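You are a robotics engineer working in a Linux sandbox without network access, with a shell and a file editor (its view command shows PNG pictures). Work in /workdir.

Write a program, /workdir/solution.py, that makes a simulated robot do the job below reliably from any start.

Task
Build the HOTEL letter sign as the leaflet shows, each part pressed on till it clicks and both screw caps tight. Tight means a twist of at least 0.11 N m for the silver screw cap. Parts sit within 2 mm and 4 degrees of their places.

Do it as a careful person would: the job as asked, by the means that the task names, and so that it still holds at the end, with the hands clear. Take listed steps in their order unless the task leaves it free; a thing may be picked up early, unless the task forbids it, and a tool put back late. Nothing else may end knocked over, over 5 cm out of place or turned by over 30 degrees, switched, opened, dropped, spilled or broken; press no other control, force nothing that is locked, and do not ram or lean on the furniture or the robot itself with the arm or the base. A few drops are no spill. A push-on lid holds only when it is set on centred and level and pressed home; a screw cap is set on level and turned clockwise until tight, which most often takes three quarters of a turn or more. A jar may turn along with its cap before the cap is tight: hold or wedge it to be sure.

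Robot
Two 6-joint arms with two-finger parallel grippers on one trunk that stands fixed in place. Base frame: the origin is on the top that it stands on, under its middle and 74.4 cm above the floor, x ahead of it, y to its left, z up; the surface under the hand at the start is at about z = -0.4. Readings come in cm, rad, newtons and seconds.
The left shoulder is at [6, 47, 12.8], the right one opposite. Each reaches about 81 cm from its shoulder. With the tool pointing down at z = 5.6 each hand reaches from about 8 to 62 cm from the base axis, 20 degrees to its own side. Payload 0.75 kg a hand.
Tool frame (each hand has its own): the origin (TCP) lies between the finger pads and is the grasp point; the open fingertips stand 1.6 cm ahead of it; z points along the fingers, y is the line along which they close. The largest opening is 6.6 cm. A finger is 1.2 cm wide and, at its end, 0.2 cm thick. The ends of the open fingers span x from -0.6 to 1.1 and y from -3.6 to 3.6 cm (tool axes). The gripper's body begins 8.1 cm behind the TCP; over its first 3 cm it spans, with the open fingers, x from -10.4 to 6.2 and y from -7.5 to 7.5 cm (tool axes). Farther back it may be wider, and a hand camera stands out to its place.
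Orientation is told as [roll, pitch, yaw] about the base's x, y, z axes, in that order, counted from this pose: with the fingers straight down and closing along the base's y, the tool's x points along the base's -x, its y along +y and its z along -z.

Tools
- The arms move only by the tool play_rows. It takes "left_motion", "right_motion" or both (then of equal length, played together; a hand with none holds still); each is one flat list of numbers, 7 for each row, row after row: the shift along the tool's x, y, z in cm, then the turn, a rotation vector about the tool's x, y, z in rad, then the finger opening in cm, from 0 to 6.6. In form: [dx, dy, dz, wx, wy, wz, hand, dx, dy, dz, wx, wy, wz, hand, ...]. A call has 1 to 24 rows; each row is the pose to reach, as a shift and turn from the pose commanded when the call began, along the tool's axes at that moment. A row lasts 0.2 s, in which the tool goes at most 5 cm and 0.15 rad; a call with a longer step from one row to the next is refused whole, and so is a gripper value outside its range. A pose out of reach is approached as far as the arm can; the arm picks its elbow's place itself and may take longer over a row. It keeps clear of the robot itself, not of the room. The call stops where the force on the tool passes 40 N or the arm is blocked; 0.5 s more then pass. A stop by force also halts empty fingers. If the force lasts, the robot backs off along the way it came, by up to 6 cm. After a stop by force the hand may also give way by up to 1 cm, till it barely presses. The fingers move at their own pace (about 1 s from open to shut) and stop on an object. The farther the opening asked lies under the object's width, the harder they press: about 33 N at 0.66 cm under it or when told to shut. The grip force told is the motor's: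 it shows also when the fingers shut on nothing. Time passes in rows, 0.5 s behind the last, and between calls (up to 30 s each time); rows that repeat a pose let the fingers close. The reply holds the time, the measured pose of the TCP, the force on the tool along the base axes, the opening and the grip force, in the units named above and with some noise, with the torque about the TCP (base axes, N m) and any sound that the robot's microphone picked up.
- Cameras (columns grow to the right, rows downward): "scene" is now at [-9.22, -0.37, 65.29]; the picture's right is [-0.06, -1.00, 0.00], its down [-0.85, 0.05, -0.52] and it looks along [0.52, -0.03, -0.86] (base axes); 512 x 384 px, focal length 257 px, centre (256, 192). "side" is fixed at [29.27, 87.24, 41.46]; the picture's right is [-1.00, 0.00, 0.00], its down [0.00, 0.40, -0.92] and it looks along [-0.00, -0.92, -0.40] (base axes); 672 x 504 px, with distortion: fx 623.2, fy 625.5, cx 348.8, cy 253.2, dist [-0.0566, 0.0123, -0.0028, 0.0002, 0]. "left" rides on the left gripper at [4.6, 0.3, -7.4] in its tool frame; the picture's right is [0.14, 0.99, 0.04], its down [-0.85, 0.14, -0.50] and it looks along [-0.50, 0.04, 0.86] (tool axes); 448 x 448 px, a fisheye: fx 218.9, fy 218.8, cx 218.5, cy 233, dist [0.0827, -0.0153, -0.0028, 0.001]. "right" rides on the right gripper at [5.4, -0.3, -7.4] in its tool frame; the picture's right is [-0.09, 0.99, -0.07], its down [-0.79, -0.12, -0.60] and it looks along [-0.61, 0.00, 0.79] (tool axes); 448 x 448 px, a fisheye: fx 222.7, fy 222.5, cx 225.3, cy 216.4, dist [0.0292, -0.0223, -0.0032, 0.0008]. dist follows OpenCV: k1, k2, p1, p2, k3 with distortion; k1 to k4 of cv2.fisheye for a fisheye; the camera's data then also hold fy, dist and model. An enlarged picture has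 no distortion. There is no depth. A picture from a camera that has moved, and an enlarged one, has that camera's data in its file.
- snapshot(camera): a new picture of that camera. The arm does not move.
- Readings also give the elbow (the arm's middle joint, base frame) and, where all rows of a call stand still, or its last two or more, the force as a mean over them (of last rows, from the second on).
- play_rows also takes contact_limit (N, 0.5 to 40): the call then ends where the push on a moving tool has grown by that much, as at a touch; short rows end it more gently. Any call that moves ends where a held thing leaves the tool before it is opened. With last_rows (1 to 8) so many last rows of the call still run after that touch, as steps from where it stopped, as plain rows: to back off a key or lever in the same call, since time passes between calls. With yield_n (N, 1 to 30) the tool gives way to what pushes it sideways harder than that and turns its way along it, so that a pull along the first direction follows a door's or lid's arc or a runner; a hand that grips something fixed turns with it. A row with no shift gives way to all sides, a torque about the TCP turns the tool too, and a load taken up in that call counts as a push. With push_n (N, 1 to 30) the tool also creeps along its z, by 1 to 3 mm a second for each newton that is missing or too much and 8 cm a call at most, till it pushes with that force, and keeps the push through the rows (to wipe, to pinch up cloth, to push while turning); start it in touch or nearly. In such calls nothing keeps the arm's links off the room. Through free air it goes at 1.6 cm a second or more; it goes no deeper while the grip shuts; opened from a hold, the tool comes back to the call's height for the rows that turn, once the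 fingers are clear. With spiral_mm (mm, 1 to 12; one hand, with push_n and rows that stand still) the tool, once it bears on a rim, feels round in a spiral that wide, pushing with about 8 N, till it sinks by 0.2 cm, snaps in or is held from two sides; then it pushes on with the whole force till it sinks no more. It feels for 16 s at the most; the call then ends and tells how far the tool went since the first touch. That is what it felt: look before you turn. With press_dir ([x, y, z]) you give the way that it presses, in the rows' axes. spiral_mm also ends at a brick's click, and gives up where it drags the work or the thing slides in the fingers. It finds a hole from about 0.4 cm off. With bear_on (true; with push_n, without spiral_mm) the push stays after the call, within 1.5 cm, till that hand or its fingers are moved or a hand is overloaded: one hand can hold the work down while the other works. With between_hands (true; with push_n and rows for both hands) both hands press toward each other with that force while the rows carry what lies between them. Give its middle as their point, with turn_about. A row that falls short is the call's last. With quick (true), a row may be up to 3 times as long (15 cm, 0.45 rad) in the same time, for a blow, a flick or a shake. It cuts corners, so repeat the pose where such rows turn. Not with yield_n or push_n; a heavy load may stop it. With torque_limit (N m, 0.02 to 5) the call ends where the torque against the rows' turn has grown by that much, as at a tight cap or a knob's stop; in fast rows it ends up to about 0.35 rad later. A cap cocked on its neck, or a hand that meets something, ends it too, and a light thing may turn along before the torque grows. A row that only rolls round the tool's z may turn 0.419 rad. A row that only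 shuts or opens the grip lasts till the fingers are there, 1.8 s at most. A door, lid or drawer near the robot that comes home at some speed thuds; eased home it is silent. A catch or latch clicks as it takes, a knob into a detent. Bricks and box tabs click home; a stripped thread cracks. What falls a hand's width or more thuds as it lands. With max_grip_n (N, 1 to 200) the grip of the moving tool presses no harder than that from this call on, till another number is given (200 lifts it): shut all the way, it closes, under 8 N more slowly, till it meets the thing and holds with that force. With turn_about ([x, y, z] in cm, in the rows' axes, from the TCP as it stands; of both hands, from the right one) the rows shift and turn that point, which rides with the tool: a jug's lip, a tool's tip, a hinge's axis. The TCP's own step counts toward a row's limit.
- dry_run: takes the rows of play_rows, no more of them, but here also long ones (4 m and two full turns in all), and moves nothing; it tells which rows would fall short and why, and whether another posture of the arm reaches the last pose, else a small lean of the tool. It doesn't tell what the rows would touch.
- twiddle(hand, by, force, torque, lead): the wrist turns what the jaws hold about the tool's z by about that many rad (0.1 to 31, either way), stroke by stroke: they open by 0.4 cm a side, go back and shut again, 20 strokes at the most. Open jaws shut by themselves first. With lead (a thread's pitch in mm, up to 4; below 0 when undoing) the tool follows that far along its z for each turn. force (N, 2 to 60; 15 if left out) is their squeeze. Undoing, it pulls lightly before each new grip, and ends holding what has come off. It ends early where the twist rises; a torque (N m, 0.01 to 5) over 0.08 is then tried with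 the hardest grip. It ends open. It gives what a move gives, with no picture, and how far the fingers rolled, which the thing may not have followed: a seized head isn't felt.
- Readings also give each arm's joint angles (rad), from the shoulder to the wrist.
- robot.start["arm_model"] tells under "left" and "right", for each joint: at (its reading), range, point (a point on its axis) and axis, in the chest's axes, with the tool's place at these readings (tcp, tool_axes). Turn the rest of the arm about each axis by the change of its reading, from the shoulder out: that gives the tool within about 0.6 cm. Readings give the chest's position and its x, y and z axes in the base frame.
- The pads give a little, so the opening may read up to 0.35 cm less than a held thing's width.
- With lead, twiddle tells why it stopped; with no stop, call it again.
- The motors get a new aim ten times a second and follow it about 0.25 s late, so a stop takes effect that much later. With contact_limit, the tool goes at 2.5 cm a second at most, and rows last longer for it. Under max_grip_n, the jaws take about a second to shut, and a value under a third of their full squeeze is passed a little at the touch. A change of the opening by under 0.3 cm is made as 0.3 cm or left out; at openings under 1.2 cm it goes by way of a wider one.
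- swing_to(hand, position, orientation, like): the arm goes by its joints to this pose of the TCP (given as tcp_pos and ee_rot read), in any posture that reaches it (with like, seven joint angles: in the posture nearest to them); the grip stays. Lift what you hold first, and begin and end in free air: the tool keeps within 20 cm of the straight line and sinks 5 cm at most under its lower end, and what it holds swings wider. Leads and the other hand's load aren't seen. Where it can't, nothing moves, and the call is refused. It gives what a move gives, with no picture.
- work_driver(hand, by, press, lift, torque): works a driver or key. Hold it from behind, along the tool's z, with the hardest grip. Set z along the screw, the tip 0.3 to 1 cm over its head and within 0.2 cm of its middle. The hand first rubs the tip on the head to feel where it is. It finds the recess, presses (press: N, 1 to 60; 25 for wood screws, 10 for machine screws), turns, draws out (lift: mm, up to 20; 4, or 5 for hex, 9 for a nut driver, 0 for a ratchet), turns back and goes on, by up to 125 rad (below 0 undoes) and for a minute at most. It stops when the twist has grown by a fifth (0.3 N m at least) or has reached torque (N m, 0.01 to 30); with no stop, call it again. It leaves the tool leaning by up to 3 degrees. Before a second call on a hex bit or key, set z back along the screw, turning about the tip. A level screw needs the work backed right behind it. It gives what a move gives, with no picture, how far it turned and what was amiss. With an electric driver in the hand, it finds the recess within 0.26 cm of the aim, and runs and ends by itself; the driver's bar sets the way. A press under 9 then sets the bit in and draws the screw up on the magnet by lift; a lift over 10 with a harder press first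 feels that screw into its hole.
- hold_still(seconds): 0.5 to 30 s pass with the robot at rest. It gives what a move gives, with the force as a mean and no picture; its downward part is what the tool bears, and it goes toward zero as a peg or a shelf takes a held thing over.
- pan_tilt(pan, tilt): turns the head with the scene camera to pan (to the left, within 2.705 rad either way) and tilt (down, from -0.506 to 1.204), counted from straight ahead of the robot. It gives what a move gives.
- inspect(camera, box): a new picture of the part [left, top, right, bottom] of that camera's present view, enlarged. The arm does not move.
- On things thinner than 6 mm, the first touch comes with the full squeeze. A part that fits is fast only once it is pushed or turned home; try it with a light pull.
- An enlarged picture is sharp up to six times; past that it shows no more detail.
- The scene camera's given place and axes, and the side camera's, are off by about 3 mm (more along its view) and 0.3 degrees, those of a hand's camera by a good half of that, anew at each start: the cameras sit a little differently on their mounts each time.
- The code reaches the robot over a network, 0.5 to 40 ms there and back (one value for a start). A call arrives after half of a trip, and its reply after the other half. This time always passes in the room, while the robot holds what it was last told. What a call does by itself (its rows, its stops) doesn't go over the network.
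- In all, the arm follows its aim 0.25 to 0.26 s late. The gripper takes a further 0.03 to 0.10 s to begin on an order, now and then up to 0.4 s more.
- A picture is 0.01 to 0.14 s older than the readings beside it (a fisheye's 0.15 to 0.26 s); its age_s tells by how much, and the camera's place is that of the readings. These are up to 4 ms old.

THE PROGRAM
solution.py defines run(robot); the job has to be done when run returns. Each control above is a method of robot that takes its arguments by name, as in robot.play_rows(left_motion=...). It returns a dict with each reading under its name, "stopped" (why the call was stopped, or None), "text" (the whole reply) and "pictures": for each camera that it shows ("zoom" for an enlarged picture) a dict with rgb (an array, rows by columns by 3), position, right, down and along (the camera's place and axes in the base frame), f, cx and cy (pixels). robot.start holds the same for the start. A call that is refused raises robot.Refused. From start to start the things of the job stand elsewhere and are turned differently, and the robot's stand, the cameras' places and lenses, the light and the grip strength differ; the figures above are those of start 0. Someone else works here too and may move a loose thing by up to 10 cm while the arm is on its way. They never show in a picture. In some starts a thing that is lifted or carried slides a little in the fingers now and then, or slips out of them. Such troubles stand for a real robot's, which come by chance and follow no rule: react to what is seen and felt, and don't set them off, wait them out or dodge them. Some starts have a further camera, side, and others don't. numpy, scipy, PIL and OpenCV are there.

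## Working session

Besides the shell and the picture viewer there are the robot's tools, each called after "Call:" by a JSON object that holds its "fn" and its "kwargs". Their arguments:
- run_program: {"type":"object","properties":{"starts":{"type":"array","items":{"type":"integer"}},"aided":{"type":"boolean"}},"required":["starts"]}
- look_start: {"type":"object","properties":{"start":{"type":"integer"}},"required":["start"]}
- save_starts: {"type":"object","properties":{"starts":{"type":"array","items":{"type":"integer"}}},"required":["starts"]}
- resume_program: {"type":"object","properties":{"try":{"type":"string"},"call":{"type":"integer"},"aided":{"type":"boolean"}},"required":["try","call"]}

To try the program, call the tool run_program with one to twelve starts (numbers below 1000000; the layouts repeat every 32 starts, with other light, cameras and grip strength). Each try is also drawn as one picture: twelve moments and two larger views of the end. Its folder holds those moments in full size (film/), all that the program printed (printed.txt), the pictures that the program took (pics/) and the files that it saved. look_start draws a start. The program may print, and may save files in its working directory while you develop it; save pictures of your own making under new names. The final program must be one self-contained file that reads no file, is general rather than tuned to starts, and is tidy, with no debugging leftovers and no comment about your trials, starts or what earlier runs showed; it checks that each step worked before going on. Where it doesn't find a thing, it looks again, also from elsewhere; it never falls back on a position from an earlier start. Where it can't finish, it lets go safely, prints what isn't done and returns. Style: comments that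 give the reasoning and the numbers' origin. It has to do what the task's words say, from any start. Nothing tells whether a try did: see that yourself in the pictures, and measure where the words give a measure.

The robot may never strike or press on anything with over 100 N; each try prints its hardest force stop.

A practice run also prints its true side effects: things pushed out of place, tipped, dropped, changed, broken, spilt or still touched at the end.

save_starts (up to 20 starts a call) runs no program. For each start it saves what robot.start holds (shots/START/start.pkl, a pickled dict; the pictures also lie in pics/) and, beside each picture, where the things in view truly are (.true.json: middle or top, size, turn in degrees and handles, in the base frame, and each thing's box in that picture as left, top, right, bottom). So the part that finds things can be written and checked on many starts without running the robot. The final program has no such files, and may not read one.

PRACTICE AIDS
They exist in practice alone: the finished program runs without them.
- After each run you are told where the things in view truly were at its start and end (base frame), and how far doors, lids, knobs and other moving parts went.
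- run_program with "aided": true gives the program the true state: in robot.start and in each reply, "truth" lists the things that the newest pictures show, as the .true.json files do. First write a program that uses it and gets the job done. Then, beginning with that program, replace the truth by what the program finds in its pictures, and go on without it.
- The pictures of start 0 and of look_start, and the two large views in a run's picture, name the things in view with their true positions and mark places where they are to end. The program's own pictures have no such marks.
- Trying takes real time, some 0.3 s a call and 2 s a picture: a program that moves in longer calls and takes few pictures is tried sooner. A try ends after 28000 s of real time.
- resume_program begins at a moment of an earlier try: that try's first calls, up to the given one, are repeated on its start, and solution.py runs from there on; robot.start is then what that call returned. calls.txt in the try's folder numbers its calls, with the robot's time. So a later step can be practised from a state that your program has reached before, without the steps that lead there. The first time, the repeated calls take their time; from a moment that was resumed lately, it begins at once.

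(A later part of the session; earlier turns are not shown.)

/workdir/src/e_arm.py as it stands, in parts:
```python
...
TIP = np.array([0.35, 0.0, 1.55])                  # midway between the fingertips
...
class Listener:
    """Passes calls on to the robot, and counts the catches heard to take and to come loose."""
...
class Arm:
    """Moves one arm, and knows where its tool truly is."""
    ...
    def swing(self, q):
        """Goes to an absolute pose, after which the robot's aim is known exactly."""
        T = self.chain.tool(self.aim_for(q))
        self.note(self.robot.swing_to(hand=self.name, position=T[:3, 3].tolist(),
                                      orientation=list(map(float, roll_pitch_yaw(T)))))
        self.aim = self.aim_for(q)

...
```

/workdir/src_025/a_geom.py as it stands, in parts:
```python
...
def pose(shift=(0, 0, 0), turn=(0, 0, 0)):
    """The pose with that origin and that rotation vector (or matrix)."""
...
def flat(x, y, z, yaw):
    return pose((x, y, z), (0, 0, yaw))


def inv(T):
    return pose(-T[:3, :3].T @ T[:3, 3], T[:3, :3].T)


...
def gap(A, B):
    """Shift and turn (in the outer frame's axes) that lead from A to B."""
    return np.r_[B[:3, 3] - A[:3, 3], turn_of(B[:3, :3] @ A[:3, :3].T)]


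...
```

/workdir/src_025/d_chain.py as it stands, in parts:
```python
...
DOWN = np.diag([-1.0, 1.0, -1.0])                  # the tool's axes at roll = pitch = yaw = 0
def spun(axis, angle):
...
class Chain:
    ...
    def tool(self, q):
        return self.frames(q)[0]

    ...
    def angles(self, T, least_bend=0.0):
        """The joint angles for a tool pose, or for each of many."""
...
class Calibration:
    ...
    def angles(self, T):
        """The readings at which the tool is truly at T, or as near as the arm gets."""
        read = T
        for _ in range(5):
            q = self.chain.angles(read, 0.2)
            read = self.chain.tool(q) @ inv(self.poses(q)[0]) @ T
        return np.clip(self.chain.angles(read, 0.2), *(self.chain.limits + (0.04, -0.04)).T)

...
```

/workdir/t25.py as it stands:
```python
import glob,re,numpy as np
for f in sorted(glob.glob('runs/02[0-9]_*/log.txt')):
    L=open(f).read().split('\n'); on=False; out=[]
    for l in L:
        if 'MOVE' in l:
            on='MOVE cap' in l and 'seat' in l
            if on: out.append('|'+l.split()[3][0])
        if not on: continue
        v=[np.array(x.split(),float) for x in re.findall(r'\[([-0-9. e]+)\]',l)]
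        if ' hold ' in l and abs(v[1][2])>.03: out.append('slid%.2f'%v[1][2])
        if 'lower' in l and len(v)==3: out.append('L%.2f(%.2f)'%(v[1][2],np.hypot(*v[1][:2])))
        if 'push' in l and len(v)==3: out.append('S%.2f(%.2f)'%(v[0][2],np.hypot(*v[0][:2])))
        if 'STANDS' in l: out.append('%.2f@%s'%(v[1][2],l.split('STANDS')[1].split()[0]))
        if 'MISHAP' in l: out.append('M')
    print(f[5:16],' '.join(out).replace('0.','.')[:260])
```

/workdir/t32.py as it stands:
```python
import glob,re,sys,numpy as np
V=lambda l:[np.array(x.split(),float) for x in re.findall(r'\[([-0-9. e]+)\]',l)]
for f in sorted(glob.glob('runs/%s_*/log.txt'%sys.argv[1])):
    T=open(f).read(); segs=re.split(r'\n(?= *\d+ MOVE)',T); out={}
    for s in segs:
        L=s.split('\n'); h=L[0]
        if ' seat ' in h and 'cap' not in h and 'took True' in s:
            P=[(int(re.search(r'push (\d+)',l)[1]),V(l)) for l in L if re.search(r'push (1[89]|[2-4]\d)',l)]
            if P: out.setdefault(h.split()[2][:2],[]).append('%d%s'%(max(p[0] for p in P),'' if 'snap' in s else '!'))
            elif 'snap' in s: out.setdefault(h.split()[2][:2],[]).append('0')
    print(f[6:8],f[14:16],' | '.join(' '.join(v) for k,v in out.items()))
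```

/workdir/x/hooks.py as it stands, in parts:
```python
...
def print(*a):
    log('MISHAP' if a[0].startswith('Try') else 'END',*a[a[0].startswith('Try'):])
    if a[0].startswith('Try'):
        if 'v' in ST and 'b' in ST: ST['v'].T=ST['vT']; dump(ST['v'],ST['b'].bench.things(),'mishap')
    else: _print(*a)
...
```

Call:
{"fn": "run_program", "kwargs": {"starts": [54,55,59,64,65,66,67,68]}}

```text
start 54: the program ran to its end; ended at 1442 s after 767 calls; force stops 0; side effects: none; picture: runs/026_start54/film.png
truly, at the start (base frame, cm): grey light module middle [43.2, 34.4, 0.8], turned -161.0 degrees; grey light module middle [51.1, 11.5, 0.8], turned 124.0 degrees; grey light module middle [50.4, 20.8, 0.8], turned -179.0 degrees; grey light module middle [51.5, 6.8, 0.8], turned -109.0 degrees; grey light module middle [50.3, 0.7, 1.0], turned 170.0 degrees; white letter h block middle [43.1, 0.7, 1.6], turned -91.0 degrees; white letter o block middle [43.3, 8.7, 1.6], turned -4.0 degrees; white letter t block middle [43.6, 42.4, 1.0], turned -112.0 degrees; white letter e block middle [42.7, 25.5, 1.6], turned 8.0 degrees; white letter l block middle [42.8, 16.9, 1.6], turned 105.0 degrees; yellow letter h face middle [24.3, -33.7, 0.8], turned -151.0 degrees; yellow letter o face middle [47.5, -22.8, 0.8], turned -178.0 degrees; yellow letter t face middle [47.0, -41.1, -0.1], turned 149.0 degrees; yellow letter e face middle [42.5, -14.2, 0.8], turned 172.0 degrees; yellow letter l face middle [42.9, -6.3, 0.8], turned -91.0 degrees; red light bar middle [52.6, -15.7, 1.1], turned -76.0 degrees
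truly, at the end (base frame, cm): grey light module middle [30.6, 1.1, 1.6], turned -88.0 degrees; grey light module middle [30.8, -4.5, 1.6], turned 93.0 degrees; grey light module middle [30.1, 10.1, 1.6], turned -87.0 degrees; grey light module middle [31.2, -11.9, 1.6], turned 93.0 degrees; grey light module middle [29.8, 17.5, 1.6], turned -88.0 degrees; white letter h block middle [29.9, 15.7, 2.7], turned 93.0 degrees; white letter o block middle [30.2, 8.4, 2.7], turned 93.0 degrees; white letter t block middle [30.6, 1.1, 2.7], turned -87.0 degrees; white letter e block middle [30.9, -6.3, 2.7], turned -87.0 degrees; white letter l block middle [31.3, -13.6, 2.7], turned -87.0 degrees; yellow letter h face middle [29.9, 15.7, 4.0], turned -88.0 degrees; yellow letter o face middle [30.2, 8.4, 4.0], turned -87.0 degrees; yellow letter t face middle [30.6, 1.1, 4.0], turned -87.0 degrees; yellow letter e face middle [30.9, -6.3, 4.0], turned -87.0 degrees; yellow letter l face middle [31.3, -13.6, 4.0], turned -86.0 degrees; red light bar middle [24.7, 0.8, 1.7], turned 93.0 degrees
The sign is built.

start 55: the program ran to its end; ended at 1568 s after 1175 calls; force stops 0; side effects: none; picture: runs/026_start55/film.png
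truly, at the start (base frame, cm): grey light module middle [48.6, 27.4, 1.3], turned -178.0 degrees; grey light module middle [47.2, 10.7, 1.3], turned 150.0 degrees; grey light module middle [47.9, 16.5, 1.4], turned 45.0 degrees; grey light module middle [46.3, 3.3, 1.3], turned -139.0 degrees; grey light module middle [46.6, -3.5, 1.3], turned -34.0 degrees; white letter h block middle [39.1, 8.1, 2.0], turned -177.0 degrees; white letter o block middle [39.2, -0.2, 2.0], turned 91.0 degrees; white letter t block middle [39.5, 38.5, 1.9], turned -23.0 degrees; white letter e block middle [36.9, 29.8, 2.0], turned 170.0 degrees; white letter l block middle [39.5, 16.8, 2.0], turned 94.0 degrees; yellow letter h face middle [39.2, -8.5, 1.2], turned -106.0 degrees; yellow letter o face middle [22.4, -35.9, 1.2], turned 124.0 degrees; yellow letter t face middle [41.7, -34.0, 1.2], turned -135.0 degrees; yellow letter e face middle [39.3, -18.8, 1.2], turned -104.0 degrees; yellow letter l face middle [39.7, -26.6, 1.2], turned -93.0 degrees; red light bar middle [48.2, -14.9, 1.5], turned 76.0 degrees
truly, at the end (base frame, cm): grey light module middle [26.8, -0.2, 2.1], turned 91.0 degrees; grey light module middle [26.9, -6.0, 2.1], turned 91.0 degrees; grey light module middle [26.6, 16.7, 2.1], turned 91.0 degrees; grey light module middle [26.9, -13.6, 2.1], turned -90.0 degrees; grey light module middle [26.7, 9.2, 2.1], turned 91.0 degrees; white letter h block middle [26.7, 14.9, 3.2], turned -89.0 degrees; white letter o block middle [26.7, 7.4, 3.2], turned -89.0 degrees; white letter t block middle [26.8, -0.2, 3.2], turned -89.0 degrees; white letter e block middle [26.9, -7.8, 3.2], turned -90.0 degrees; white letter l block middle [27.0, -15.4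, 3.2], turned -90.0 degrees; yellow letter h face middle [26.7, 14.9, 4.5], turned -89.0 degrees; yellow letter o face middle [26.7, 7.4, 4.5], turned 91.0 degrees; yellow letter t face middle [26.8, -0.2, 4.5], turned -89.0 degrees; yellow letter e face middle [26.9, -7.8, 4.5], turned -91.0 degrees; yellow letter l face middle [27.0, -15.4, 4.5], turned -90.0 degrees; red light bar middle [20.8, -0.3, 2.2], turned -89.0 degrees
Not done: cap 2

start 59: the program ran to its end; ended at 1588 s after 896 calls; force stops 0; side effects: none; picture: runs/026_start59/film.png
truly, at the start (base frame, cm): grey light module middle [39.8, 30.8, 0.2], turned 82.0 degrees; grey light module middle [48.7, 13.0, 1.2], turned -17.0 degrees; grey light module middle [48.3, 6.4, 1.2], turned 154.0 degrees; grey light module middle [50.7, -1.1, 1.2], turned 64.0 degrees; grey light module middle [47.4, -13.3, 1.1], turned 153.0 degrees; white letter h block middle [39.7, -0.4, 1.8], turned -106.0 degrees; white letter o block middle [40.6, 18.2, 1.8], turned 140.0 degrees; white letter t block middle [53.1, 22.8, 1.8], turned 79.0 degrees; white letter e block middle [41.4, -8.3, 1.8], turned -95.0 degrees; white letter l block middle [39.3, 8.8, 1.8], turned -89.0 degrees; yellow letter h face middle [41.7, -43.7, 1.0], turned 134.0 degrees; yellow letter o face middle [38.7, -15.6, 1.0], turned -103.0 degrees; yellow letter t face middle [39.0, -31.4, 1.0], turned 166.0 degrees; yellow letter e face middle [25.8, -47.3, 0.1], turned 65.0 degrees; yellow letter l face middle [40.7, -22.4, 1.0], turned 98.0 degrees; red light bar middle [47.9, -23.2, 1.3], turned 75.0 degrees
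truly, at the end (base frame, cm): grey light module middle [28.9, -7.2, 1.8], turned -92.0 degrees; grey light module middle [29.4, 9.0, 1.8], turned 88.0 degrees; grey light module middle [29.2, 1.8, 1.8], turned -92.0 degrees; grey light module middle [28.6, -20.0, 1.8], turned -92.0 degrees; grey light module middle [28.8, -12.7, 1.8], turned -92.0 degrees; white letter h block middle [29.4, 7.3, 2.9], turned 89.0 degrees; white letter o block middle [29.1, 0.1, 2.9], turned 88.0 degrees; white letter t block middle [28.9, -7.2, 2.9], turned -91.0 degrees; white letter e block middle [28.7, -14.5, 2.9], turned -92.0 degrees; white letter l block middle [28.5, -21.7, 2.9], turned -92.0 degrees; yellow letter h face middle [29.4, 7.3, 4.2], turned -91.0 degrees; yellow letter o face middle [29.1, 0.1, 4.2], turned -91.0 degrees; yellow letter t face middle [28.9, -7.2, 4.2], turned -91.0 degrees; yellow letter e face middle [28.7, -14.5, 4.2], turned -92.0 degrees; yellow letter l face middle [28.5, -21.7, 4.2], turned -92.0 degrees; red light bar middle [23.2, -7.0, 2.0], turned -92.0 degrees
The sign is built.

start 64: the program ran to its end; ended at 1463 s after 812 calls; force stops 0; side effects: none; picture: runs/026_start64/film.png
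truly, at the start (base frame, cm): grey light module middle [46.6, 34.3, 1.0], turned -18.0 degrees; grey light module middle [42.9, 20.0, 1.1], turned -127.0 degrees; grey light module middle [44.8, 12.8, 1.0], turned 153.0 degrees; grey light module middle [44.3, 6.9, 1.0], turned -95.0 degrees; grey light module middle [45.4, -1.7, 1.0], turned -111.0 degrees; white letter h block middle [38.3, -3.4, 1.7], turned 92.0 degrees; white letter o block middle [32.5, 23.4, 1.7], turned 166.0 degrees; white letter t block middle [37.3, 38.5, 0.8], turned -76.0 degrees; white letter e block middle [36.1, 5.5, 1.7], turned 102.0 degrees; white letter l block middle [36.2, 14.1, 1.7], turned -54.0 degrees; yellow letter h face middle [37.9, -42.2, 0.5], turned -175.0 degrees; yellow letter o face middle [38.3, -11.6, 0.9], turned -89.0 degrees; yellow letter t face middle [24.0, -34.4, 0.9], turned -59.0 degrees; yellow letter e face middle [28.6, -42.5, 0.5], turned 111.0 degrees; yellow letter l face middle [42.5, -21.4, 0.9], turned 94.0 degrees; red light bar middle [48.6, -16.6, 1.2], turned 91.0 degrees
truly, at the end (base frame, cm): grey light module middle [26.1, -8.6, 1.8], turned -86.0 degrees; grey light module middle [24.2, 13.6, 1.8], turned 95.0 degrees; grey light module middle [25.6, -3.0, 1.8], turned 95.0 degrees; grey light module middle [24.8, 6.2, 1.8], turned 95.0 degrees; grey light module middle [26.7, -16.0, 1.8], turned 95.0 degrees; white letter h block middle [24.3, 11.8, 2.9], turned -85.0 degrees; white letter o block middle [24.9, 4.4, 2.9], turned -85.0 degrees; white letter t block middle [25.6, -3.0, 2.9], turned -85.0 degrees; white letter e block middle [26.2, -10.4, 2.9], turned -86.0 degrees; white letter l block middle [26.9, -17.8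, 2.9], turned -85.0 degrees; yellow letter h face middle [24.3, 11.8, 4.1], turned 95.0 degrees; yellow letter o face middle [24.9, 4.4, 4.1], turned -85.0 degrees; yellow letter t face middle [25.6, -3.0, 4.1], turned -85.0 degrees; yellow letter e face middle [26.2, -10.4, 4.1], turned -86.0 degrees; yellow letter l face middle [26.9, -17.8, 4.1], turned -85.0 degrees; red light bar middle [19.7, -3.5, 1.9], turned 95.0 degrees
The sign is built.

start 65: the program ran to its end; ended at 1762 s after 963 calls; force stops 0; side effects: none; picture: runs/026_start65/film.png
truly, at the start (base frame, cm): grey light module middle [50.1, 25.4, 1.0], turned 109.0 degrees; grey light module middle [41.7, 15.7, 1.0], turned -76.0 degrees; grey light module middle [46.6, 7.0, 1.0], turned -76.0 degrees; grey light module middle [47.0, 13.5, 1.0], turned -95.0 degrees; grey light module middle [49.9, -8.5, 1.0], turned -135.0 degrees; white letter h block middle [40.9, 2.6, 1.7], turned -53.0 degrees; white letter o block middle [41.4, -6.1, 1.7], turned -73.0 degrees; white letter t block middle [43.6, 30.6, 1.7], turned 82.0 degrees; white letter e block middle [37.0, 22.4, 1.7], turned 176.0 degrees; white letter l block middle [40.5, 9.2, 1.7], turned -95.0 degrees; yellow letter h face middle [38.0, -15.2, 0.9], turned 9.0 degrees; yellow letter o face middle [44.9, -39.7, 0.9], turned -69.0 degrees; yellow letter t face middle [42.3, -31.2, 0.9], turned 108.0 degrees; yellow letter e face middle [41.6, -24.4, 0.9], turned 102.0 degrees; yellow letter l face middle [25.5, -39.8, 0.9], turned -62.0 degrees; red light bar middle [51.2, -21.4, 1.0], turned -94.0 degrees
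truly, at the end (base frame, cm): grey light module middle [28.5, -19.8, 1.8], turned -89.0 degrees; grey light module middle [27.9, 10.2, 1.8], turned -89.0 degrees; grey light module middle [28.3, -6.6, 1.8], turned -89.0 degrees; grey light module middle [28.4, -12.3, 1.8], turned -89.0 degrees; grey light module middle [28.1, 2.7, 1.8], turned -89.0 degrees; white letter h block middle [28.0, 8.4, 2.9], turned 91.0 degrees; white letter o block middle [28.1, 0.9, 2.9], turned -89.0 degrees; white letter t block middle [28.3, -6.6, 2.9], turned -89.0 degrees; white letter e block middle [28.4, -14.1, 2.9], turned -89.0 degrees; white letter l block middle [28.5, -21.6, 2.9], turned -89.0 degrees; yellow letter h face middle [28.0, 8.4, 4.2], turned -90.0 degrees; yellow letter o face middle [28.1, 0.9, 4.2], turned -90.0 degrees; yellow letter t face middle [28.3, -6.6, 4.2], turned -89.0 degrees; yellow letter e face middle [28.4, -14.1, 4.2], turned -89.0 degrees; yellow letter l face middle [28.5, -21.6, 4.2], turned -89.0 degrees; red light bar middle [22.3, -6.7, 1.9], turned 91.0 degrees
The sign is built.

start 66: the program ran to its end; ended at 1524 s after 843 calls; force stops 0; side effects: none; picture: runs/026_start66/film.png
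truly, at the start (base frame, cm): grey light module middle [49.6, 26.7, 0.9], turned 20.0 degrees; grey light module middle [50.2, 19.0, 1.1], turned -8.0 degrees; grey light module middle [53.0, 9.7, 0.9], turned -176.0 degrees; grey light module middle [52.8, -0.3, 0.9], turned 93.0 degrees; grey light module middle [51.7, -6.0, 0.9], turned -82.0 degrees; white letter h block middle [42.3, 2.9, 1.6], turned 93.0 degrees; white letter o block middle [42.7, -5.0, 1.6], turned 160.0 degrees; white letter t block middle [39.2, 30.2, 1.6], turned 132.0 degrees; white letter e block middle [42.3, 18.3, 1.6], turned -14.0 degrees; white letter l block middle [41.1, 9.9, 1.6], turned 97.0 degrees; yellow letter h face middle [46.2, -42.9, 0.5], turned 80.0 degrees; yellow letter o face middle [25.5, -39.5, 0.9], turned -105.0 degrees; yellow letter t face middle [41.9, -20.2, 0.9], turned 92.0 degrees; yellow letter e face middle [42.5, -28.7, 0.9], turned 81.0 degrees; yellow letter l face middle [44.5, -11.6, 0.9], turned 98.0 degrees; red light bar middle [51.9, -18.2, 1.2], turned -80.0 degrees
truly, at the end (base frame, cm): grey light module middle [30.5, 3.5, 1.7], turned -87.0 degrees; grey light module middle [30.2, 10.7, 1.7], turned 93.0 degrees; grey light module middle [30.9, -5.4, 1.7], turned -87.0 degrees; grey light module middle [31.2, -10.9, 1.7], turned -87.0 degrees; grey light module middle [31.5, -18.1, 1.7], turned 92.0 degrees; white letter h block middle [30.2, 9.0, 2.8], turned -86.0 degrees; white letter o block middle [30.6, 1.8, 2.8], turned 92.0 degrees; white letter t block middle [30.9, -5.4, 2.8], turned -87.0 degrees; white letter e block middle [31.2, -12.6, 2.8], turned -87.0 degrees; white letter l block middle [31.6, -19.8, 2.8],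 turned -88.0 degrees; yellow letter h face middle [30.2, 9.0, 4.0], turned -86.0 degrees; yellow letter o face middle [30.6, 1.8, 4.0], turned -88.0 degrees; yellow letter t face middle [30.9, -5.4, 4.0], turned -87.0 degrees; yellow letter e face middle [31.2, -12.6, 4.0], turned -87.0 degrees; yellow letter l face middle [31.6, -19.8, 4.0], turned -88.0 degrees; red light bar middle [25.2, -5.7, 1.8], turned -87.0 degrees
The sign is built.

start 67: the program ran to its end; ended at 776 s after 722 calls; force stops 0; side effects: none; picture: runs/026_start67/film.png
truly, at the start (base frame, cm): grey light module middle [51.7, 33.0, 0.8], turned -18.0 degrees; grey light module middle [50.9, 20.5, 0.8], turned 17.0 degrees; grey light module middle [50.5, 13.9, 0.8], turned 136.0 degrees; grey light module middle [48.6, 6.7, 0.8], turned 91.0 degrees; grey light module middle [49.7, 3.0, 0.8], turned -156.0 degrees; white letter h block middle [40.1, 27.5, 1.4], turned 98.0 degrees; white letter o block middle [40.2, 9.4, 1.4], turned -108.0 degrees; white letter t block middle [34.9, 36.6, 1.4], turned -64.0 degrees; white letter e block middle [42.5, 19.0, 1.4], turned -98.0 degrees; white letter l block middle [39.4, 1.4, 1.4], turned 84.0 degrees; yellow letter h face middle [36.1, -32.3, 0.6], turned 67.0 degrees; yellow letter o face middle [39.7, -6.0, 0.6], turned -110.0 degrees; yellow letter t face middle [38.4, -22.2, 0.6], turned 132.0 degrees; yellow letter e face middle [22.8, -36.0, 0.6], turned -51.0 degrees; yellow letter l face middle [40.0, -13.4, 0.6], turned -97.0 degrees; red light bar middle [47.6, -9.4, 0.7], turned -87.0 degrees
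truly, at the end (base frame, cm): grey light module middle [51.7, 33.0, 0.8], turned -18.0 degrees; grey light module middle [28.4, 1.1, 1.5], turned 88.0 degrees; grey light module middle [29.0, 17.6, 1.5], turned -92.0 degrees; grey light module middle [28.7, 10.2, 1.5], turned -93.0 degrees; grey light module middle [28.0, -12.0, 1.5], turned -92.0 degrees; white letter h block middle [40.1, 27.5, 1.4], turned 98.0 degrees; white letter o block middle [40.2, 9.4, 1.4], turned -108.0 degrees; white letter t block middle [34.9, 36.6, 1.4], turned -64.0 degrees; white letter e block middle [42.5, 19.0, 1.4], turned -98.0 degrees; white letter l block middle [39.5, 1.4, 1.4], turned 84.0 degrees; yellow letter h face middle [36.1, -32.3, 0.6], turned 67.0 degrees; yellow letter o face middle [39.7, -6.0, 0.6], turned -110.0 degrees; yellow letter t face middle [38.4, -22.2, 0.6], turned 132.0 degrees; yellow letter e face middle [22.8, -36.0, 0.6], turned -51.0 degrees; yellow letter l face middle [40.0, -13.3, 0.6], turned -97.0 degrees; red light bar middle [47.6, -9.4, 0.7], turned -87.0 degrees
Not done: module 4, block 1, block 2, block 3, block 4, block 5, face 1, face 2, face 3, face 4, face 5, bar 1, cap 1, cap 2

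start 68: the program ran to its end; ended at 1584 s after 899 calls; force stops 0; side effects: none; picture: runs/026_start68/film.png
truly, at the start (base frame, cm): grey light module middle [41.5, 19.1, 1.4], turned 130.0 degrees; grey light module middle [50.5, 17.3, 1.4], turned 1.0 degrees; grey light module middle [50.6, 12.3, 1.4], turned -114.0 degrees; grey light module middle [50.3, 3.5, 1.4], turned 53.0 degrees; grey light module middle [50.2, -0.5, 1.4], turned 42.0 degrees; white letter h block middle [42.5, 3.8, 2.0], turned 12.0 degrees; white letter o block middle [43.9, -4.5, 2.0], turned 86.0 degrees; white letter t block middle [40.9, 32.9, 2.0], turned -176.0 degrees; white letter e block middle [51.5, 37.1, 1.2], turned -140.0 degrees; white letter l block middle [39.2, 11.4, 2.0], turned 116.0 degrees; yellow letter h face middle [46.1, -41.5, 1.0], turned -137.0 degrees; yellow letter o face middle [42.8, -19.3, 1.2], turned -79.0 degrees; yellow letter t face middle [41.8, -12.1, 1.2], turned 91.0 degrees; yellow letter e face middle [29.9, -40.8, 1.2], turned -67.0 degrees; yellow letter l face middle [44.9, -29.4, 1.2], turned -95.0 degrees; red light bar middle [50.8, -18.3, 1.3], turned -80.0 degrees
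truly, at the end (base frame, cm): grey light module middle [29.8, 3.7, 2.1], turned 95.0 degrees; grey light module middle [29.1, 10.9, 2.1], turned 95.0 degrees; grey light module middle [31.2, -10.8, 2.1], turned -84.0 degrees; grey light module middle [30.6, -5.3, 2.1], turned 95.0 degrees; grey light module middle [31.8, -18.0, 2.1], turned 95.0 degrees; white letter h block middle [29.3, 9.1, 3.1], turned -85.0 degrees; white letter o block middle [30.0, 1.9, 3.1], turned -85.0 degrees; white letter t block middle [30.6, -5.3, 3.1], turned -84.0 degrees; white letter e block middle [31.3, -12.5, 3.1], turned -84.0 degrees; white letter l block middle [32.0, -19.7, 3.1], turned -84.0 degrees; yellow letter h face middle [29.3, 9.1, 4.4], turned 95.0 degrees; yellow letter o face middle [30.0, 1.9, 4.4], turned -84.0 degrees; yellow letter t face middle [30.6, -5.3, 4.4], turned -84.0 degrees; yellow letter e face middle [31.3, -12.5, 4.4], turned -84.0 degrees; yellow letter l face middle [32.0, -19.7, 4.4], turned -84.0 degrees; red light bar middle [24.9, -5.8, 2.2], turned 95.0 degrees
The sign is built.
```

```bash
cd /workdir; ./ms 026; python3 t32.py 026; python3 t33.py 026 2>/dev/null | head -5; sed -i 's/02\[0-9\]_/%s_/; s/log.txt.)):/log.txt'"'"'%__import__("sys").argv[1])):/' t25.py; python3 t25.py 026; ./lg 026_start67 'MOVE|MISHAP|SURVEY|part' | cut -c1-120 | sed -n '1,3p;16,32p'
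```

```text
54: 
55: 1278 out of reach|1290 out of reach|1301 out of reach|1313 out of reach|1325 out of reach|1337 out of reach|1349 out of reach|1361 out of reach|1372 out of reach|
59: 787 r:held thing left the tool|916 r:held thing left the tool|1111 r:held thing left the too|1265 fingers don't get round t|
64: 980 has just been moved|
65: 1411 l:held thing left the too|
66: 891 has just been moved|
67: 131 has to come out again|176 isn't in its seat|191 isn't in its seat|197 has to come out again|427 out of reach|441 out of reach|455 out of reach|469 out of reach|484 out of reach|
68: 217 has just been moved|479 has to come out again|
26 54 0 0 18 18 18 | 18 18 24 18 24 | 24 18 24 18 18 | 18
26 55 18 24 0 18 24 | 24 24 24 18 24 | 24 24 18 18 18 | 18
26 59 18 18 18 18 18 | 18 24 24 24 18 | 18 18 24 24 18 | 33
26 64 18 18 24 24 36 | 24 18 18 18 18 | 24 24 24 24 18 | 0
26 65 24 24 18 18 18 | 24 18 18 18 24 | 18 24 24 18 29 | 33!
26 66 0 24 24 29 24 | 18 24 18 24 18 | 24 18 24 18 24 | 24
26 67 33! 18 18 0 18
26 68 33 29 18 24 33! 24 | 18 18 18 24 24 | 24 24 24 29 24
need side dx dout |dx| |dy| dz Fx Fout stands tx ty w reach
19 [18.   -0.05  0.05 -0.    0.07  0.04  0.75 -0.04  1.4   0.02  0.01  0.    2.95 43.51]
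    [0.   1.   0.07 0.05 0.05 0.03 0.04 1.73 1.33 0.05 0.01 0.   1.24 5.48]
11 [24.   -0.09  0.04  0.02  0.06  0.05  0.85  0.46  1.89  0.07  0.01  0.01  2.58 45.62]
    [0.   1.   0.06 0.06 0.04 0.03 0.06 1.04 1.65 0.05 0.01 0.01 1.32 4.82]
026_start54 |l L.18(.12) S.14(.16) .22@.87 .13@.93 .08@.91 -.03@.88 |r L.07(.16) S.08(.09) .20@.81 .13@.91 .07@.89 .07@.88
026_start55 |l L.34(.07) S.21(.05) .23@.80 .15@.84 .09@.88 .05@.89 -.08@.91
026_start59 |l M |l L.22(.02) S.19(.09) .19@.86 .20@.89 .08@.91 .04@.90 .10@.88 |r L.20(.07) S.17(.08) .19@.81 .15@.82 .03@.76 .15@.81
026_start64 |l L.33(.05) S.25(.08) .28@.85 .22@.92 .16@.89 .03@.88 .11@.88 |r L.46(.11) S.40(.11) .28@.84 .31@.81 .13@.83 .17@.78 .16@.85
026_start65 |l M |l L.19(.04) S.17(.03) .30@.88 .25@.89 .16@.85 .10@.88 .17@.83 |r L.33(.07) S.23(.06) .16@.81 .21@.84 .12@.89 .03@.89 .08@.89
026_start66 |l L.20(.06) S.18(.05) .23@.83 .20@.90 .19@.88 .08@.87 .06@.91 |r |r |r L.65(.09) S.43(.19) .29@.88 .26@.83 .22@.77 .22@.83 .19@.82 .15@.81
026_start67 
026_start68 |r L.34(.09) S.33(.09) .25@.91 .26@.84 .18@.87 .07@.84 .14@.83 |l L.71(.05) S.20(.07) .35@.84 .25@.86 .19@.87 .14@.90 .07@.86
 6 #1 SURVEY missing [] scale .942 [27.18 .93 1.5]
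 60 MOVE module left [48.53 6.53 1.11] -> [28.79 9.97 1.7] seat lean 10 10 w 1.13 cost 1.9 wall 175
 73 #8 look .91/1070 [.03 -.02 .2] part .90 [-.05 .03 -0 0 -0 -.01] [1 0 0 -.19]
 253 MOVE module left [50.76 20.22 1.11] -> [28.57 .96 1.68] seat lean 10 10 w 3.77 cost 2.8 wall 603
 262 #29 look .88/789 [-.21 -.09 .17] part .95 [-.05 -0 -0 0 -0 .01] [1 -.18 0 -1]
 307 MOVE module left [50.5 13.68 1.11] -> [29.11 17.39 1.68] seat lean 10 10 w 1.13 cost 3.6 wall 710
 314 #34 look .89/1072 [-.04 .02 .17] part .86 [-.06 .02 -0 0 -0 .01] [1 -1 0 0]
 351 MOVE module right [49.7 2.83 1.11] -> [44.01 -26.99 1.1] stage lean 30 30 w 3.77 cost 4.1 wall 775
 360 #39 look .93/577 [-.13 -.11 -.05] part .89 [-.02 .01 -0 -0 -0 -.01] [1 0 0 -1]
 387 MOVE module right [43.97 -27.08 1.1] -> [28.15 -11.98 1.68] seat lean 0 0 w 3.77 cost .1 wall 831
 390 #42 look .93/875 [-.06 -.01 -.11] part .88 [-.12 -.07 .02 -0 0 -.03] [1 0 0 -1]
 422 MOVE module right [5.92 -36.29 .68] -> [29.98 -17.61 2.52] stage lean 9 50 w 3.77 cost 6.3 wall 905
 427 MISHAP out of reach
 433 #47 SURVEY missing [] scale .942 [27.26 1.01 1.48]
 433 MOVE module right [6.01 -36.29 .68] -> [29.98 -17.61 2.53] stage lean 9 50 w 3.77 cost 6.3 wall 928
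 441 MISHAP out of reach
 447 #48 SURVEY missing [] scale .942 [27.26 1.01 1.49]
 447 MOVE module right [6.22 -36.29 .68] -> [29.98 -17.61 2.53] stage lean 8 50 w 3.77 cost 6.3 wall 955
 455 MISHAP out of reach
 461 #49 SURVEY missing [] scale .942 [27.26 1.01 1.49]
```

```bash
cd /workdir && python3 t33.py 026 2>/dev/null | tail -5; echo; ./seg 026_start67 80 255 | cut -c1-118 | grep -v -E 'push (0|24) \[[-0-9. ]*\] \[[-0-9. ]*\]$' | head -44; grep -m2 -i "reach" runs/026_start55/calls.txt runs/026_start55/printed.txt | cut -c1-400
```

```text
[[36.   29.   43.   33.   29.   43.  ]
 [-0.02 -0.07  0.01  0.1   0.16 -0.03]
 [ 0.    0.06  0.1   0.04  0.06  0.07]
 [ 0.8   0.83  1.06  0.82  0.85  0.73]]
0.00 2/21; 0.05 3/12; 0.10 1/3; 0.15 0/0; 0.20 0/0; 0.25 0/0; 0.30 0/0; 0.35 0/0; 
 84 #9 look .79/584 [.04 -.02 -.09] took True .87 w 1.03 miss [.15 .17 .17]
 91 #10 look .94/482 [-.03 .05 -.01] hold .91 [-.09 -.01 .11 -.01 -.05 -0] w 1.03
 94 #11 look .94/423 [.02 -.03 -.03] hold .93 [-.08 0 .12 0 -.05 -0] w 1.03
 101 lower [.03 -.05 .48 0 0 -0] [-.02 -.12 .1 -.01 .01 -0] [-2.2 2.8 7.7]
 105 #12 look .94/404 [0 -.09 -.02] STANDS .96 [-.03 .02 .08 -0 0 -0]
 110 lower [-1.7 2.3 11.5]
 111 push 18 [28.8 9.87 2.76] [-2.7 -2.5 20.1]
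 114 push 29 [28.83 9.88 2.75] [-3.1 -2.7 31.5]
 115 push 33 [28.84 9.88 2.75] [-3.6 -2.7 33.3]
 118 #13 look .94/395 [.04 .05 -.01] STANDS .96 [0 .06 -.06 -0 -0 -.01]
 123 lower [-3.9 5.3 13.6]
 124 push 18 [28.86 9.83 2.74] [-3.6 -1.5 21.6]
 127 push 29 [28.91 9.85 2.75] [-4.3 -1.5 31.2]
 128 push 33 [28.92 9.86 2.74] [-3.4 -2.2 37.8]
 131 MISHAP the part has to come out again
 137 #14 SURVEY missing [] scale .942 [27.22 .94 1.49]
 137 MOVE module left [28.83 10.03 1.69] -> [28.84 9.98 1.69] seat lean 8 0 w 1.13 cost .8 wall 341
 149 #15 look .90/993 [-.05 .01 .02] part .99 [-.07 -.11 -.11 .04 -.07 -0] [1 -.62 0 -.27]
 157 #16 look .92/636 [.04 -.05 -.03] took True .95 w 1.03 miss [.05 -.03 -.17]
 158 #17 look .96/345 [.02 0 -.03] hold .88 [.12 -.01 -.32 -0 .05 -0] w 1.03
 161 #18 look .91/225 [.02 -.08 -.01] hold .92 [.05 .01 -.08 -0 .01 -0] w 1.03
 168 lower [.05 .1 .69 -0 0 -0] [.05 .04 .47 -0 .01 -0] [-2.1 3.5 12]
 173 push 0 [.01 .03 .18 -.01 .01 -0] [29.12 9.96 1.59] [-1.7 .9 8.7]
 176 #19 look .92/448 [-.01 .03 -.01] STANDS .84 [-.26 .23 .03 -.02 -.02 -.03]
 176 MISHAP the part isn't in its seat
 183 #20 SURVEY missing [] scale .942 [27.26 .99 1.48]
 191 #21 look .93/461 [-0 0 -.01] STANDS .88 [-.27 .22 .01 -.02 -.02 -.01]
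 191 MISHAP the part isn't in its seat
 197 #22 SURVEY missing [] scale .942 [27.26 .99 1.47]
 197 MISHAP the part has to come out again
 197 #23 SURVEY missing [] scale .942 [27.26 1.01 1.48]
 197 MOVE module left [29.09 10.25 1.79] -> [28.87 10.05 1.68] seat lean 15 0 w 1.13 cost .9 wall 479
 213 #24 look .88/994 [-.05 .05 -.01] part .97 [0 -.26 -.2 -.04 -.16 .04] [1 -1 0 -.27]
 223 #25 look .93/551 [-.01 .03 -.04] took True .80 w 1.05 miss [.07 .02 .04]
 224 #26 look .93/393 [.11 0 -.02] hold .85 [.32 -.01 -.23 -.03 .05 0] w 1.03
 227 #27 look .95/235 [0 0 -.02] hold .89 [.05 .01 -.1 -.02 .02 0] w 1.03
 236 lower [.06 .12 .58 -0 0 0] [.12 .19 .52 -0 0 0] [-1.6 3.9 13.9]
 241 push 0 [.08 .04 .04 -.01 0 -0] [29.35 9.95 1.74] [1.1 -.3 11.3]
 244 #28 look .93/470 [-.09 .08 -.01] STANDS .98 [-.01 .05 .09 .01 0 -.01]
 249 lower [-.9 2.2 9.9]
 250 HEARD snap None [-3 -1.9 17.2]
 250 push 18 [28.99 10.08 2.45] [-3 -1.9 17.2]
 253 MOVE module left [50.76 20.22 1.11] -> [28.57 .96 1.68] seat lean 10 10 w 3.77 cost 2.8 wall 603
```

```bash
cd /workdir && ./seg 026_start68 430 540 | cut -c1-118 | grep -v took; ./lg 026_start68 . | grep -B9 -m1 'snap' | cut -c1-110;  ./lg 026_start64 . | grep -B9 -m1 'push 36' | cut -c1-110; grep -n -A1 -B1 "127[0-9]\." runs/026_start55/calls.txt | cut -c1-200 | tail -5
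```

```text
 436 #45 look .93/566 [.06 -.05 -.08] hold .86 [-0 -0 -.04 -.01 0 -0] w 3.57
 439 #46 look .91/500 [-0 .13 -.02] hold .93 [-.01 0 .03 -0 .02 -0] w 3.57
 443 lower [-.02 .04 .48 -0 0 0] [.08 -0 .09 0 .01 0] [-1.4 -2.4 7.8]
 450 #47 look .90/573 [0 -0 -.07] STANDS .98 [-.01 -.03 -.04 -.01 -.01 -.01]
 456 lower [-1.1 -2 8.2]
 458 push 18 [30.78 -4.73 2.41] [1 3.2 17.3]
 459 push 24 [30.8 -4.74 2.39] [3 4.9 25.7]
 460 push 29 [30.8 -4.74 2.38] [2.1 3.6 30.4]
 462 push 33 [30.79 -4.74 2.37] [.9 5.5 35.9]
 463 push 0 [30.75 -4.67 2.5] [-.1 -1.1 1.7]
 465 #48 look .90/501 [.02 .03 -.01] STANDS .89 [-.03 -0 .06 .01 .02 -.02]
 472 lower [-1.9 -4.4 8.4]
 473 push 18 [30.79 -4.69 2.42] [0 1.6 17.5]
 474 push 24 [30.8 -4.69 2.4] [.6 3.2 24.8]
 476 push 29 [30.79 -4.69 2.39] [.1 2.4 30.5]
 477 push 33 [30.8 -4.69 2.38] [1.8 3.8 35.7]
 478 push 0 [30.76 -4.59 2.53] [.4 -.9 2.6]
 479 MISHAP the part has to come out again
 486 #49 SURVEY missing [] scale .935 [29.5 -4.94 1.47]
 486 MOVE module right [30.87 -4.82 1.7] -> [30.8 -4.82 1.68] seat lean 1 0 w 3.74 cost .1 wall 1020
 495 #50 look .86/898 [-.02 -.01 -.03] part .98 [-.07 .04 .04 -.04 -.04 -.01] [1 -.4 0 -1]
 506 #52 look .92/563 [.05 .09 -.01] hold .90 [.03 -.01 -.03 -.02 -.01 -.01] w 3.61
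 511 #53 look .92/537 [-.01 .07 0] hold .93 [.01 .01 -.03 -.01 0 -0] w 3.61
 516 lower [.02 -.04 .39 -0 -0 0] [-.03 .05 .12 .01 0 0] [-1.2 -2.6 6.3]
 522 #54 look .91/544 [.02 .12 -.07] STANDS .86 [-.02 -.01 .08 -.01 -.01 -.01]
 527 lower [-1.3 -1.6 8.5]
 528 push 18 [30.86 -4.81 2.47] [1.7 4.7 15.8]
 529 HEARD snap None [2.2 2.2 21.8]
 529 push 24 [30.86 -4.78 2.35] [2.2 2.2 21.8]
 531 push 0 [30.8 -4.83 2.39] [-1.5 -2.1 -1.4]
 532 MOVE block H left [42.62 4.15 1.52] -> [29.42 9.7 2.5] seat lean 0 0 w 5.24 cost .3 wall 1109
 117 #13 look .88/502 [-.02 .06 -.05] STANDS .97 [-.06 -.07 .14 -.01 .02 -0]
 122 lower [-1.3 2.7 10.7]
 123 push 18 [30.08 4.13 2.52] [-.5 -.9 19.8]
 125 push 24 [30.07 4.13 2.52] [.6 -.3 24.4]
 126 push 29 [30.07 4.13 2.52] [.5 -1.4 30.1]
 127 push 33 [30.07 4.12 2.52] [.7 .1 33.4]
 128 push 0 [30.07 4.1 2.59] [.6 -1 2.7]
 131 #14 look .88/448 [-.11 .07 -.02] STANDS .99 [.01 -.04 .04 -.01 0 .02]
 135 lower [-3.1 5.5 10.6]
 137 HEARD snap None [-1 .3 19.4]
 454 #46 look .93/546 [.06 .02 -.02] hold .95 [-.03 -.02 .01 -.01 .09 -0] w 3.70
 459 #47 look .90/518 [0 -.01 -.04] hold .95 [.12 .03 -.18 -.01 -.1 -0] w 3.70
 465 lower [-0 .09 .52 0 0 0] [.06 .01 .18 -.01 -.01 0] [-1.5 -3.1 5.7]
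 471 #48 look .89/598 [.01 -.02 -.04] STANDS .97 [.03 .05 .06 .01 -0 -.01]
 476 lower [-.8 -3.8 10.8]
 478 push 18 [25.64 -8.48 2.5] [1.8 2 18.3]
 479 push 24 [25.64 -8.48 2.5] [.3 2.3 22.9]
 480 push 29 [25.64 -8.48 2.5] [.2 1.2 31.2]
 482 push 33 [25.64 -8.48 2.51] [1.1 1.5 31.8]
 483 push 36 [25.65 -8.48 2.51] [1.8 .9 36.8]
676:676 1277.0 s play_rows
677:677 1277.0 s snapshot
678:678 1278.5 s play_rows
679:679 1279.7 s play_rows
680-680 1280.8 s play_rows
```

```bash
cd /workdir && cat build.py; ./seg 026_start55 1268 1280 | cut -c1-130; cat > x/dry.py <<'E'


def run(robot):
    import re
    arm=Arm(Listener(robot),'left'); out=open('log.txt','w'); texts=set()
    sh=arm.chain.shoulder; a=-0.85
    def P(r,z,lean,yaw): return flat(sh[0],sh[1],0,a)@pose((r,0,z),spun('y',lean)@spun('z',yaw)@DOWN)@pose(-TIP)
    arm.swing(arm.chain.angles(P(24,8,0,0)))
    for yaw in (0,.8,1.57,2.3,2.9):
      for lean in (0,.2,.4,.6,.8):
        line=''
        for r in (9,10,11,12,13,14,15,16,17,18):
            T=P(r,.3,lean,yaw)
            t=robot.dry_run(left_motion=np.r_[gap(pose(),inv(arm.chain.tool(arm.aim))@T),3].tolist())['text']
            k=re.sub(r'[-0-9.]+','#',t)[:150]
            if k not in texts: texts.add(k); print(r,lean,yaw,t[:400],file=out)
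            line+='x' if 'short' in t and 'row 1' in t or 'out of reach' in t else '.'
        print('MAP',yaw,lean,line,np.round(arm.chain.angles(P(13,.3,lean,yaw)),2),file=out,flush=True)
E
./build.py abcde x/dry.py
```

```text
#!/usr/bin/env python3
"""build.py [letters] [extra.py]: concatenates src/*.py (and a dev extra) into solution.py"""
import sys,glob,os
a=sys.argv[1:]; letters=[x for x in a if not x.endswith('.py')]
fs=[f for f in sorted(glob.glob('/workdir/src/*.py')) if not letters or os.path.basename(f)[0] in letters[0]]+[x for x in a if x.endswith('.py')]
s=''.join(open(f).read() for f in fs); compile(s,'solution.py','exec'); open('/workdir/solution.py','w').write(s); print(len(s.splitlines()),'lines')
1271 TWIST [-.01 -.03 -.09 .01 .02 .01 .04 .25 .2 .18 .21 .3] w 1.99
1273 #128 look .94/328 [0 -.11 -.15] STANDS .91 [.03 -.02 -.08 -.01 .01 0]
1273 MOVE cap left [14.9 36.74 .28] -> [34.25 -1.72 1.16] stage lean 20 20 w 2.08 cost 3.4 wall 2233
1277 #129 look .95/148 [.06 .06 .11] part 1.00 [.01 -.09 -0 -0 -0 -0] 
1278 #129 look .95/148 [.06 .06 .11] took None 1.00 w 4.10 miss [.77 .11 2.87]
1278 MISHAP out of reach
1056 lines
```

Call:
{"fn": "resume_program", "kwargs": {"try": "026_start55", "call": 3}}

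```text
start 55: the program crashed; ended at 3 s after 2 calls; force stops 0; side effects: none; picture: runs/027_start55/film.png
truly, at the start (base frame, cm): grey light module middle [48.6, 27.4, 1.3], turned -178.0 degrees; grey light module middle [47.2, 10.7, 1.3], turned 150.0 degrees; grey light module middle [47.9, 16.5, 1.4], turned 45.0 degrees; grey light module middle [46.3, 3.3, 1.3], turned -139.0 degrees; grey light module middle [46.6, -3.5, 1.3], turned -34.0 degrees; white letter h block middle [39.1, 8.1, 2.0], turned -177.0 degrees; white letter o block middle [39.2, -0.2, 2.0], turned 91.0 degrees; white letter t block middle [39.5, 38.5, 1.9], turned -23.0 degrees; white letter e block middle [36.9, 29.8, 2.0], turned 170.0 degrees; white letter l block middle [39.5, 16.8, 2.0], turned 94.0 degrees; yellow letter h face middle [39.2, -8.5, 1.2], turned -106.0 degrees; yellow letter o face middle [22.4, -35.9, 1.2], turned 124.0 degrees; yellow letter t face middle [41.7, -34.0, 1.2], turned -135.0 degrees; yellow letter e face middle [39.3, -18.8, 1.2], turned -104.0 degrees; yellow letter l face middle [39.7, -26.6, 1.2], turned -93.0 degrees; red light bar middle [48.2, -14.9, 1.5], turned 76.0 degrees
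truly, at the end (base frame, cm): grey light module middle [48.6, 27.4, 1.3], turned -178.0 degrees; grey light module middle [47.2, 10.7, 1.3], turned 150.0 degrees; grey light module middle [47.9, 16.5, 1.4], turned 45.0 degrees; grey light module middle [46.3, 3.3, 1.3], turned -139.0 degrees; grey light module middle [46.6, -3.5, 1.3], turned -34.0 degrees; white letter h block middle [39.1, 8.1, 2.0], turned -177.0 degrees; white letter o block middle [39.2, -0.2, 2.0], turned 91.0 degrees; white letter t block middle [39.5, 38.5, 1.9], turned -23.0 degrees; white letter e block middle [36.9, 29.8, 2.0], turned 170.0 degrees; white letter l block middle [39.5, 16.8, 2.0], turned 94.0 degrees; yellow letter h face middle [39.2, -8.5, 1.2], turned -106.0 degrees; yellow letter o face middle [22.4, -35.9, 1.2], turned 124.0 degrees; yellow letter t face middle [41.7, -34.0, 1.2], turned -135.0 degrees; yellow letter e face middle [39.3, -18.8, 1.2], turned -104.0 degrees; yellow letter l face middle [39.7, -26.6, 1.2], turned -93.0 degrees; red light bar middle [48.2, -14.9, 1.5], turned 76.0 degrees
Traceback (most recent call last):
  File "solution.py", line 1043, in run
    arm=Arm(Listener(robot),'left'); out=open('log.txt','w'); texts=set()
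  File "solution.py", line 859, in __init__
    self.calibration = Calibration(self.chain, mount, np.array(start["pictures"]["scene"]["position"]))
                                                               ~~~~~~~~~~~~~~~~~^^^^^^^^^
KeyError: 'scene'
```

```bash
cd /workdir && cat runs/027*/log.txt | cut -c1-420; ./build.py x/hooks.py
```

```text
2278 linescat: 'runs/027*/log.txt': No such file or directory
```

```bash
cd /workdir && sed -i "s/^    import re$/    import re; robot.start.setdefault('pictures',{}).update(robot.snapshot(camera='scene')['pictures'])/" x/dry.py && ./build.py abcde x/dry.py
```

```text
1056 lines
```

Call:
{"fn": "resume_program", "kwargs": {"try": "026_start55", "call": 3}}

```text
start 55: the program ran to its end; ended at 15 s after 254 calls; force stops 0; side effects: none; picture: runs/028_start55/film.png
truly, at the start (base frame, cm): grey light module middle [48.6, 27.4, 1.3], turned -178.0 degrees; grey light module middle [47.2, 10.7, 1.3], turned 150.0 degrees; grey light module middle [47.9, 16.5, 1.4], turned 45.0 degrees; grey light module middle [46.3, 3.3, 1.3], turned -139.0 degrees; grey light module middle [46.6, -3.5, 1.3], turned -34.0 degrees; white letter h block middle [39.1, 8.1, 2.0], turned -177.0 degrees; white letter o block middle [39.2, -0.2, 2.0], turned 91.0 degrees; white letter t block middle [39.5, 38.5, 1.9], turned -23.0 degrees; white letter e block middle [36.9, 29.8, 2.0], turned 170.0 degrees; white letter l block middle [39.5, 16.8, 2.0], turned 94.0 degrees; yellow letter h face middle [39.2, -8.5, 1.2], turned -106.0 degrees; yellow letter o face middle [22.4, -35.9, 1.2], turned 124.0 degrees; yellow letter t face middle [41.7, -34.0, 1.2], turned -135.0 degrees; yellow letter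 e face middle [39.3, -18.8, 1.2], turned -104.0 degrees; yellow letter l face middle [39.7, -26.6, 1.2], turned -93.0 degrees; red light bar middle [48.2, -14.9, 1.5], turned 76.0 degrees
truly, at the end (base frame, cm): grey light module middle [48.6, 27.4, 1.3], turned -178.0 degrees; grey light module middle [47.2, 10.7, 1.3], turned 150.0 degrees; grey light module middle [47.9, 16.5, 1.4], turned 45.0 degrees; grey light module middle [46.3, 3.3, 1.3], turned -139.0 degrees; grey light module middle [46.6, -3.5, 1.3], turned -34.0 degrees; white letter h block middle [39.1, 8.1, 2.0], turned -177.0 degrees; white letter o block middle [39.2, -0.2, 2.0], turned 91.0 degrees; white letter t block middle [39.5, 38.5, 1.9], turned -23.0 degrees; white letter e block middle [36.9, 29.8, 2.0], turned 170.0 degrees; white letter l block middle [39.5, 16.8, 2.0], turned 94.0 degrees; yellow letter h face middle [39.2, -8.5, 1.2], turned -106.0 degrees; yellow letter o face middle [22.4, -35.9, 1.2], turned 124.0 degrees; yellow letter t face middle [41.7, -34.0, 1.2], turned -135.0 degrees; yellow letter e face middle [39.3, -18.8, 1.2], turned -104.0 degrees; yellow letter l face middle [39.7, -26.6, 1.2], turned -93.0 degrees; red light bar middle [48.2, -14.9, 1.5], turned 76.0 degrees
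```

```bash
cd /workdir && cat runs/028*/log.txt | cut -c1-330; ./build.py x/hooks.py
```

```text
9 0 0 left hand would fall short: row 1 (row 1: the arm would meet the robot's body; short by 4.7 cm and 0.0 rad; no clear posture reaches the last pose from here)
14 0 0 every row is in reach
MAP 0 0 xxxxx..... [-0.85 -0.29  2.6   0.    0.83  0.  ]
MAP 0 0.2 xxxx...... [-0.85 -0.09  2.48  0.    0.95  0.  ]
MAP 0 0.4 xx........ [-0.85  0.09  2.37  0.    1.08  0.  ]
MAP 0 0.6 xx........ [-0.85  0.27  2.26  0.    1.22  0.  ]
MAP 0 0.8 x......... [-0.85  0.43  2.15 -0.    1.35 -0.  ]
MAP 0.8 0 xxxxxxxxx. [-0.83 -0.29  2.61  0.    0.83 -0.78]
MAP 0.8 0.2 xxxxxxx... [-0.84 -0.1   2.49  0.    0.95 -0.79]
MAP 0.8 0.4 xxxxxx.... [-0.84  0.09  2.37  0.01  1.08 -0.79]
MAP 0.8 0.6 xxxxx..... [-0.84  0.26  2.26  0.01  1.22 -0.79]
MAP 0.8 0.8 xxxx...... [-0.84  0.43  2.15  0.01  1.36 -0.8 ]
MAP 1.57 0 xxxxxxxxx. [-0.82 -0.31  2.61  0.    0.83 -1.54]
MAP 1.57 0.2 xxxxxxx... [-0.83 -0.11  2.49  0.    0.96 -1.55]
MAP 1.57 0.4 xxxxxx.... [-0.83  0.08  2.38  0.01  1.09 -1.56]
MAP 1.57 0.6 xxxxxx.... [-0.84  0.25  2.27  0.01  1.22 -1.56]
MAP 1.57 0.8 xxxxx..... [-0.84  0.42  2.16  0.01  1.36 -1.56]
MAP 2.3 0 xxxxxxxxx. [-0.83 -0.32  2.62  0.    0.84 -2.28]
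MAP 2.3 0.2 xxxxxxxx.. [-0.83 -0.12  2.5   0.    0.96 -2.29]
MAP 2.3 0.4 xxxxxx.... [-0.84  0.07  2.38  0.01  1.09 -2.29]
MAP 2.3 0.6 xxxxx..... [-0.84  0.24  2.27  0.01  1.23 -2.29]
MAP 2.3 0.8 xxxx...... [-0.84  0.41  2.17  0.01  1.36 -2.29]
MAP 2.9 0 xxxxxxx... [-0.84 -0.32  2.62  0.    0.84 -2.89]
13 0.2 2.9 left hand would fall short: row 1 (row 1: the arm would meet the robot's body; short by 4.5 cm and 0.925 rad; another posture of the arm reaches the last pose)
MAP 2.9 0.2 xxxxx..... [-0.85 -0.12  2.5   0.    0.96 -2.9 ]
MAP 2.9 0.4 xxxx...... [-0.85  0.06  2.39  0.    1.09 -2.9 ]
MAP 2.9 0.6 xxx....... [-0.85  0.24  2.27  0.    1.23 -2.9 ]
MAP 2.9 0.8 xxx....... [-0.85  0.41  2.17  0.    1.36 -2.9 ]
2278 lines
```

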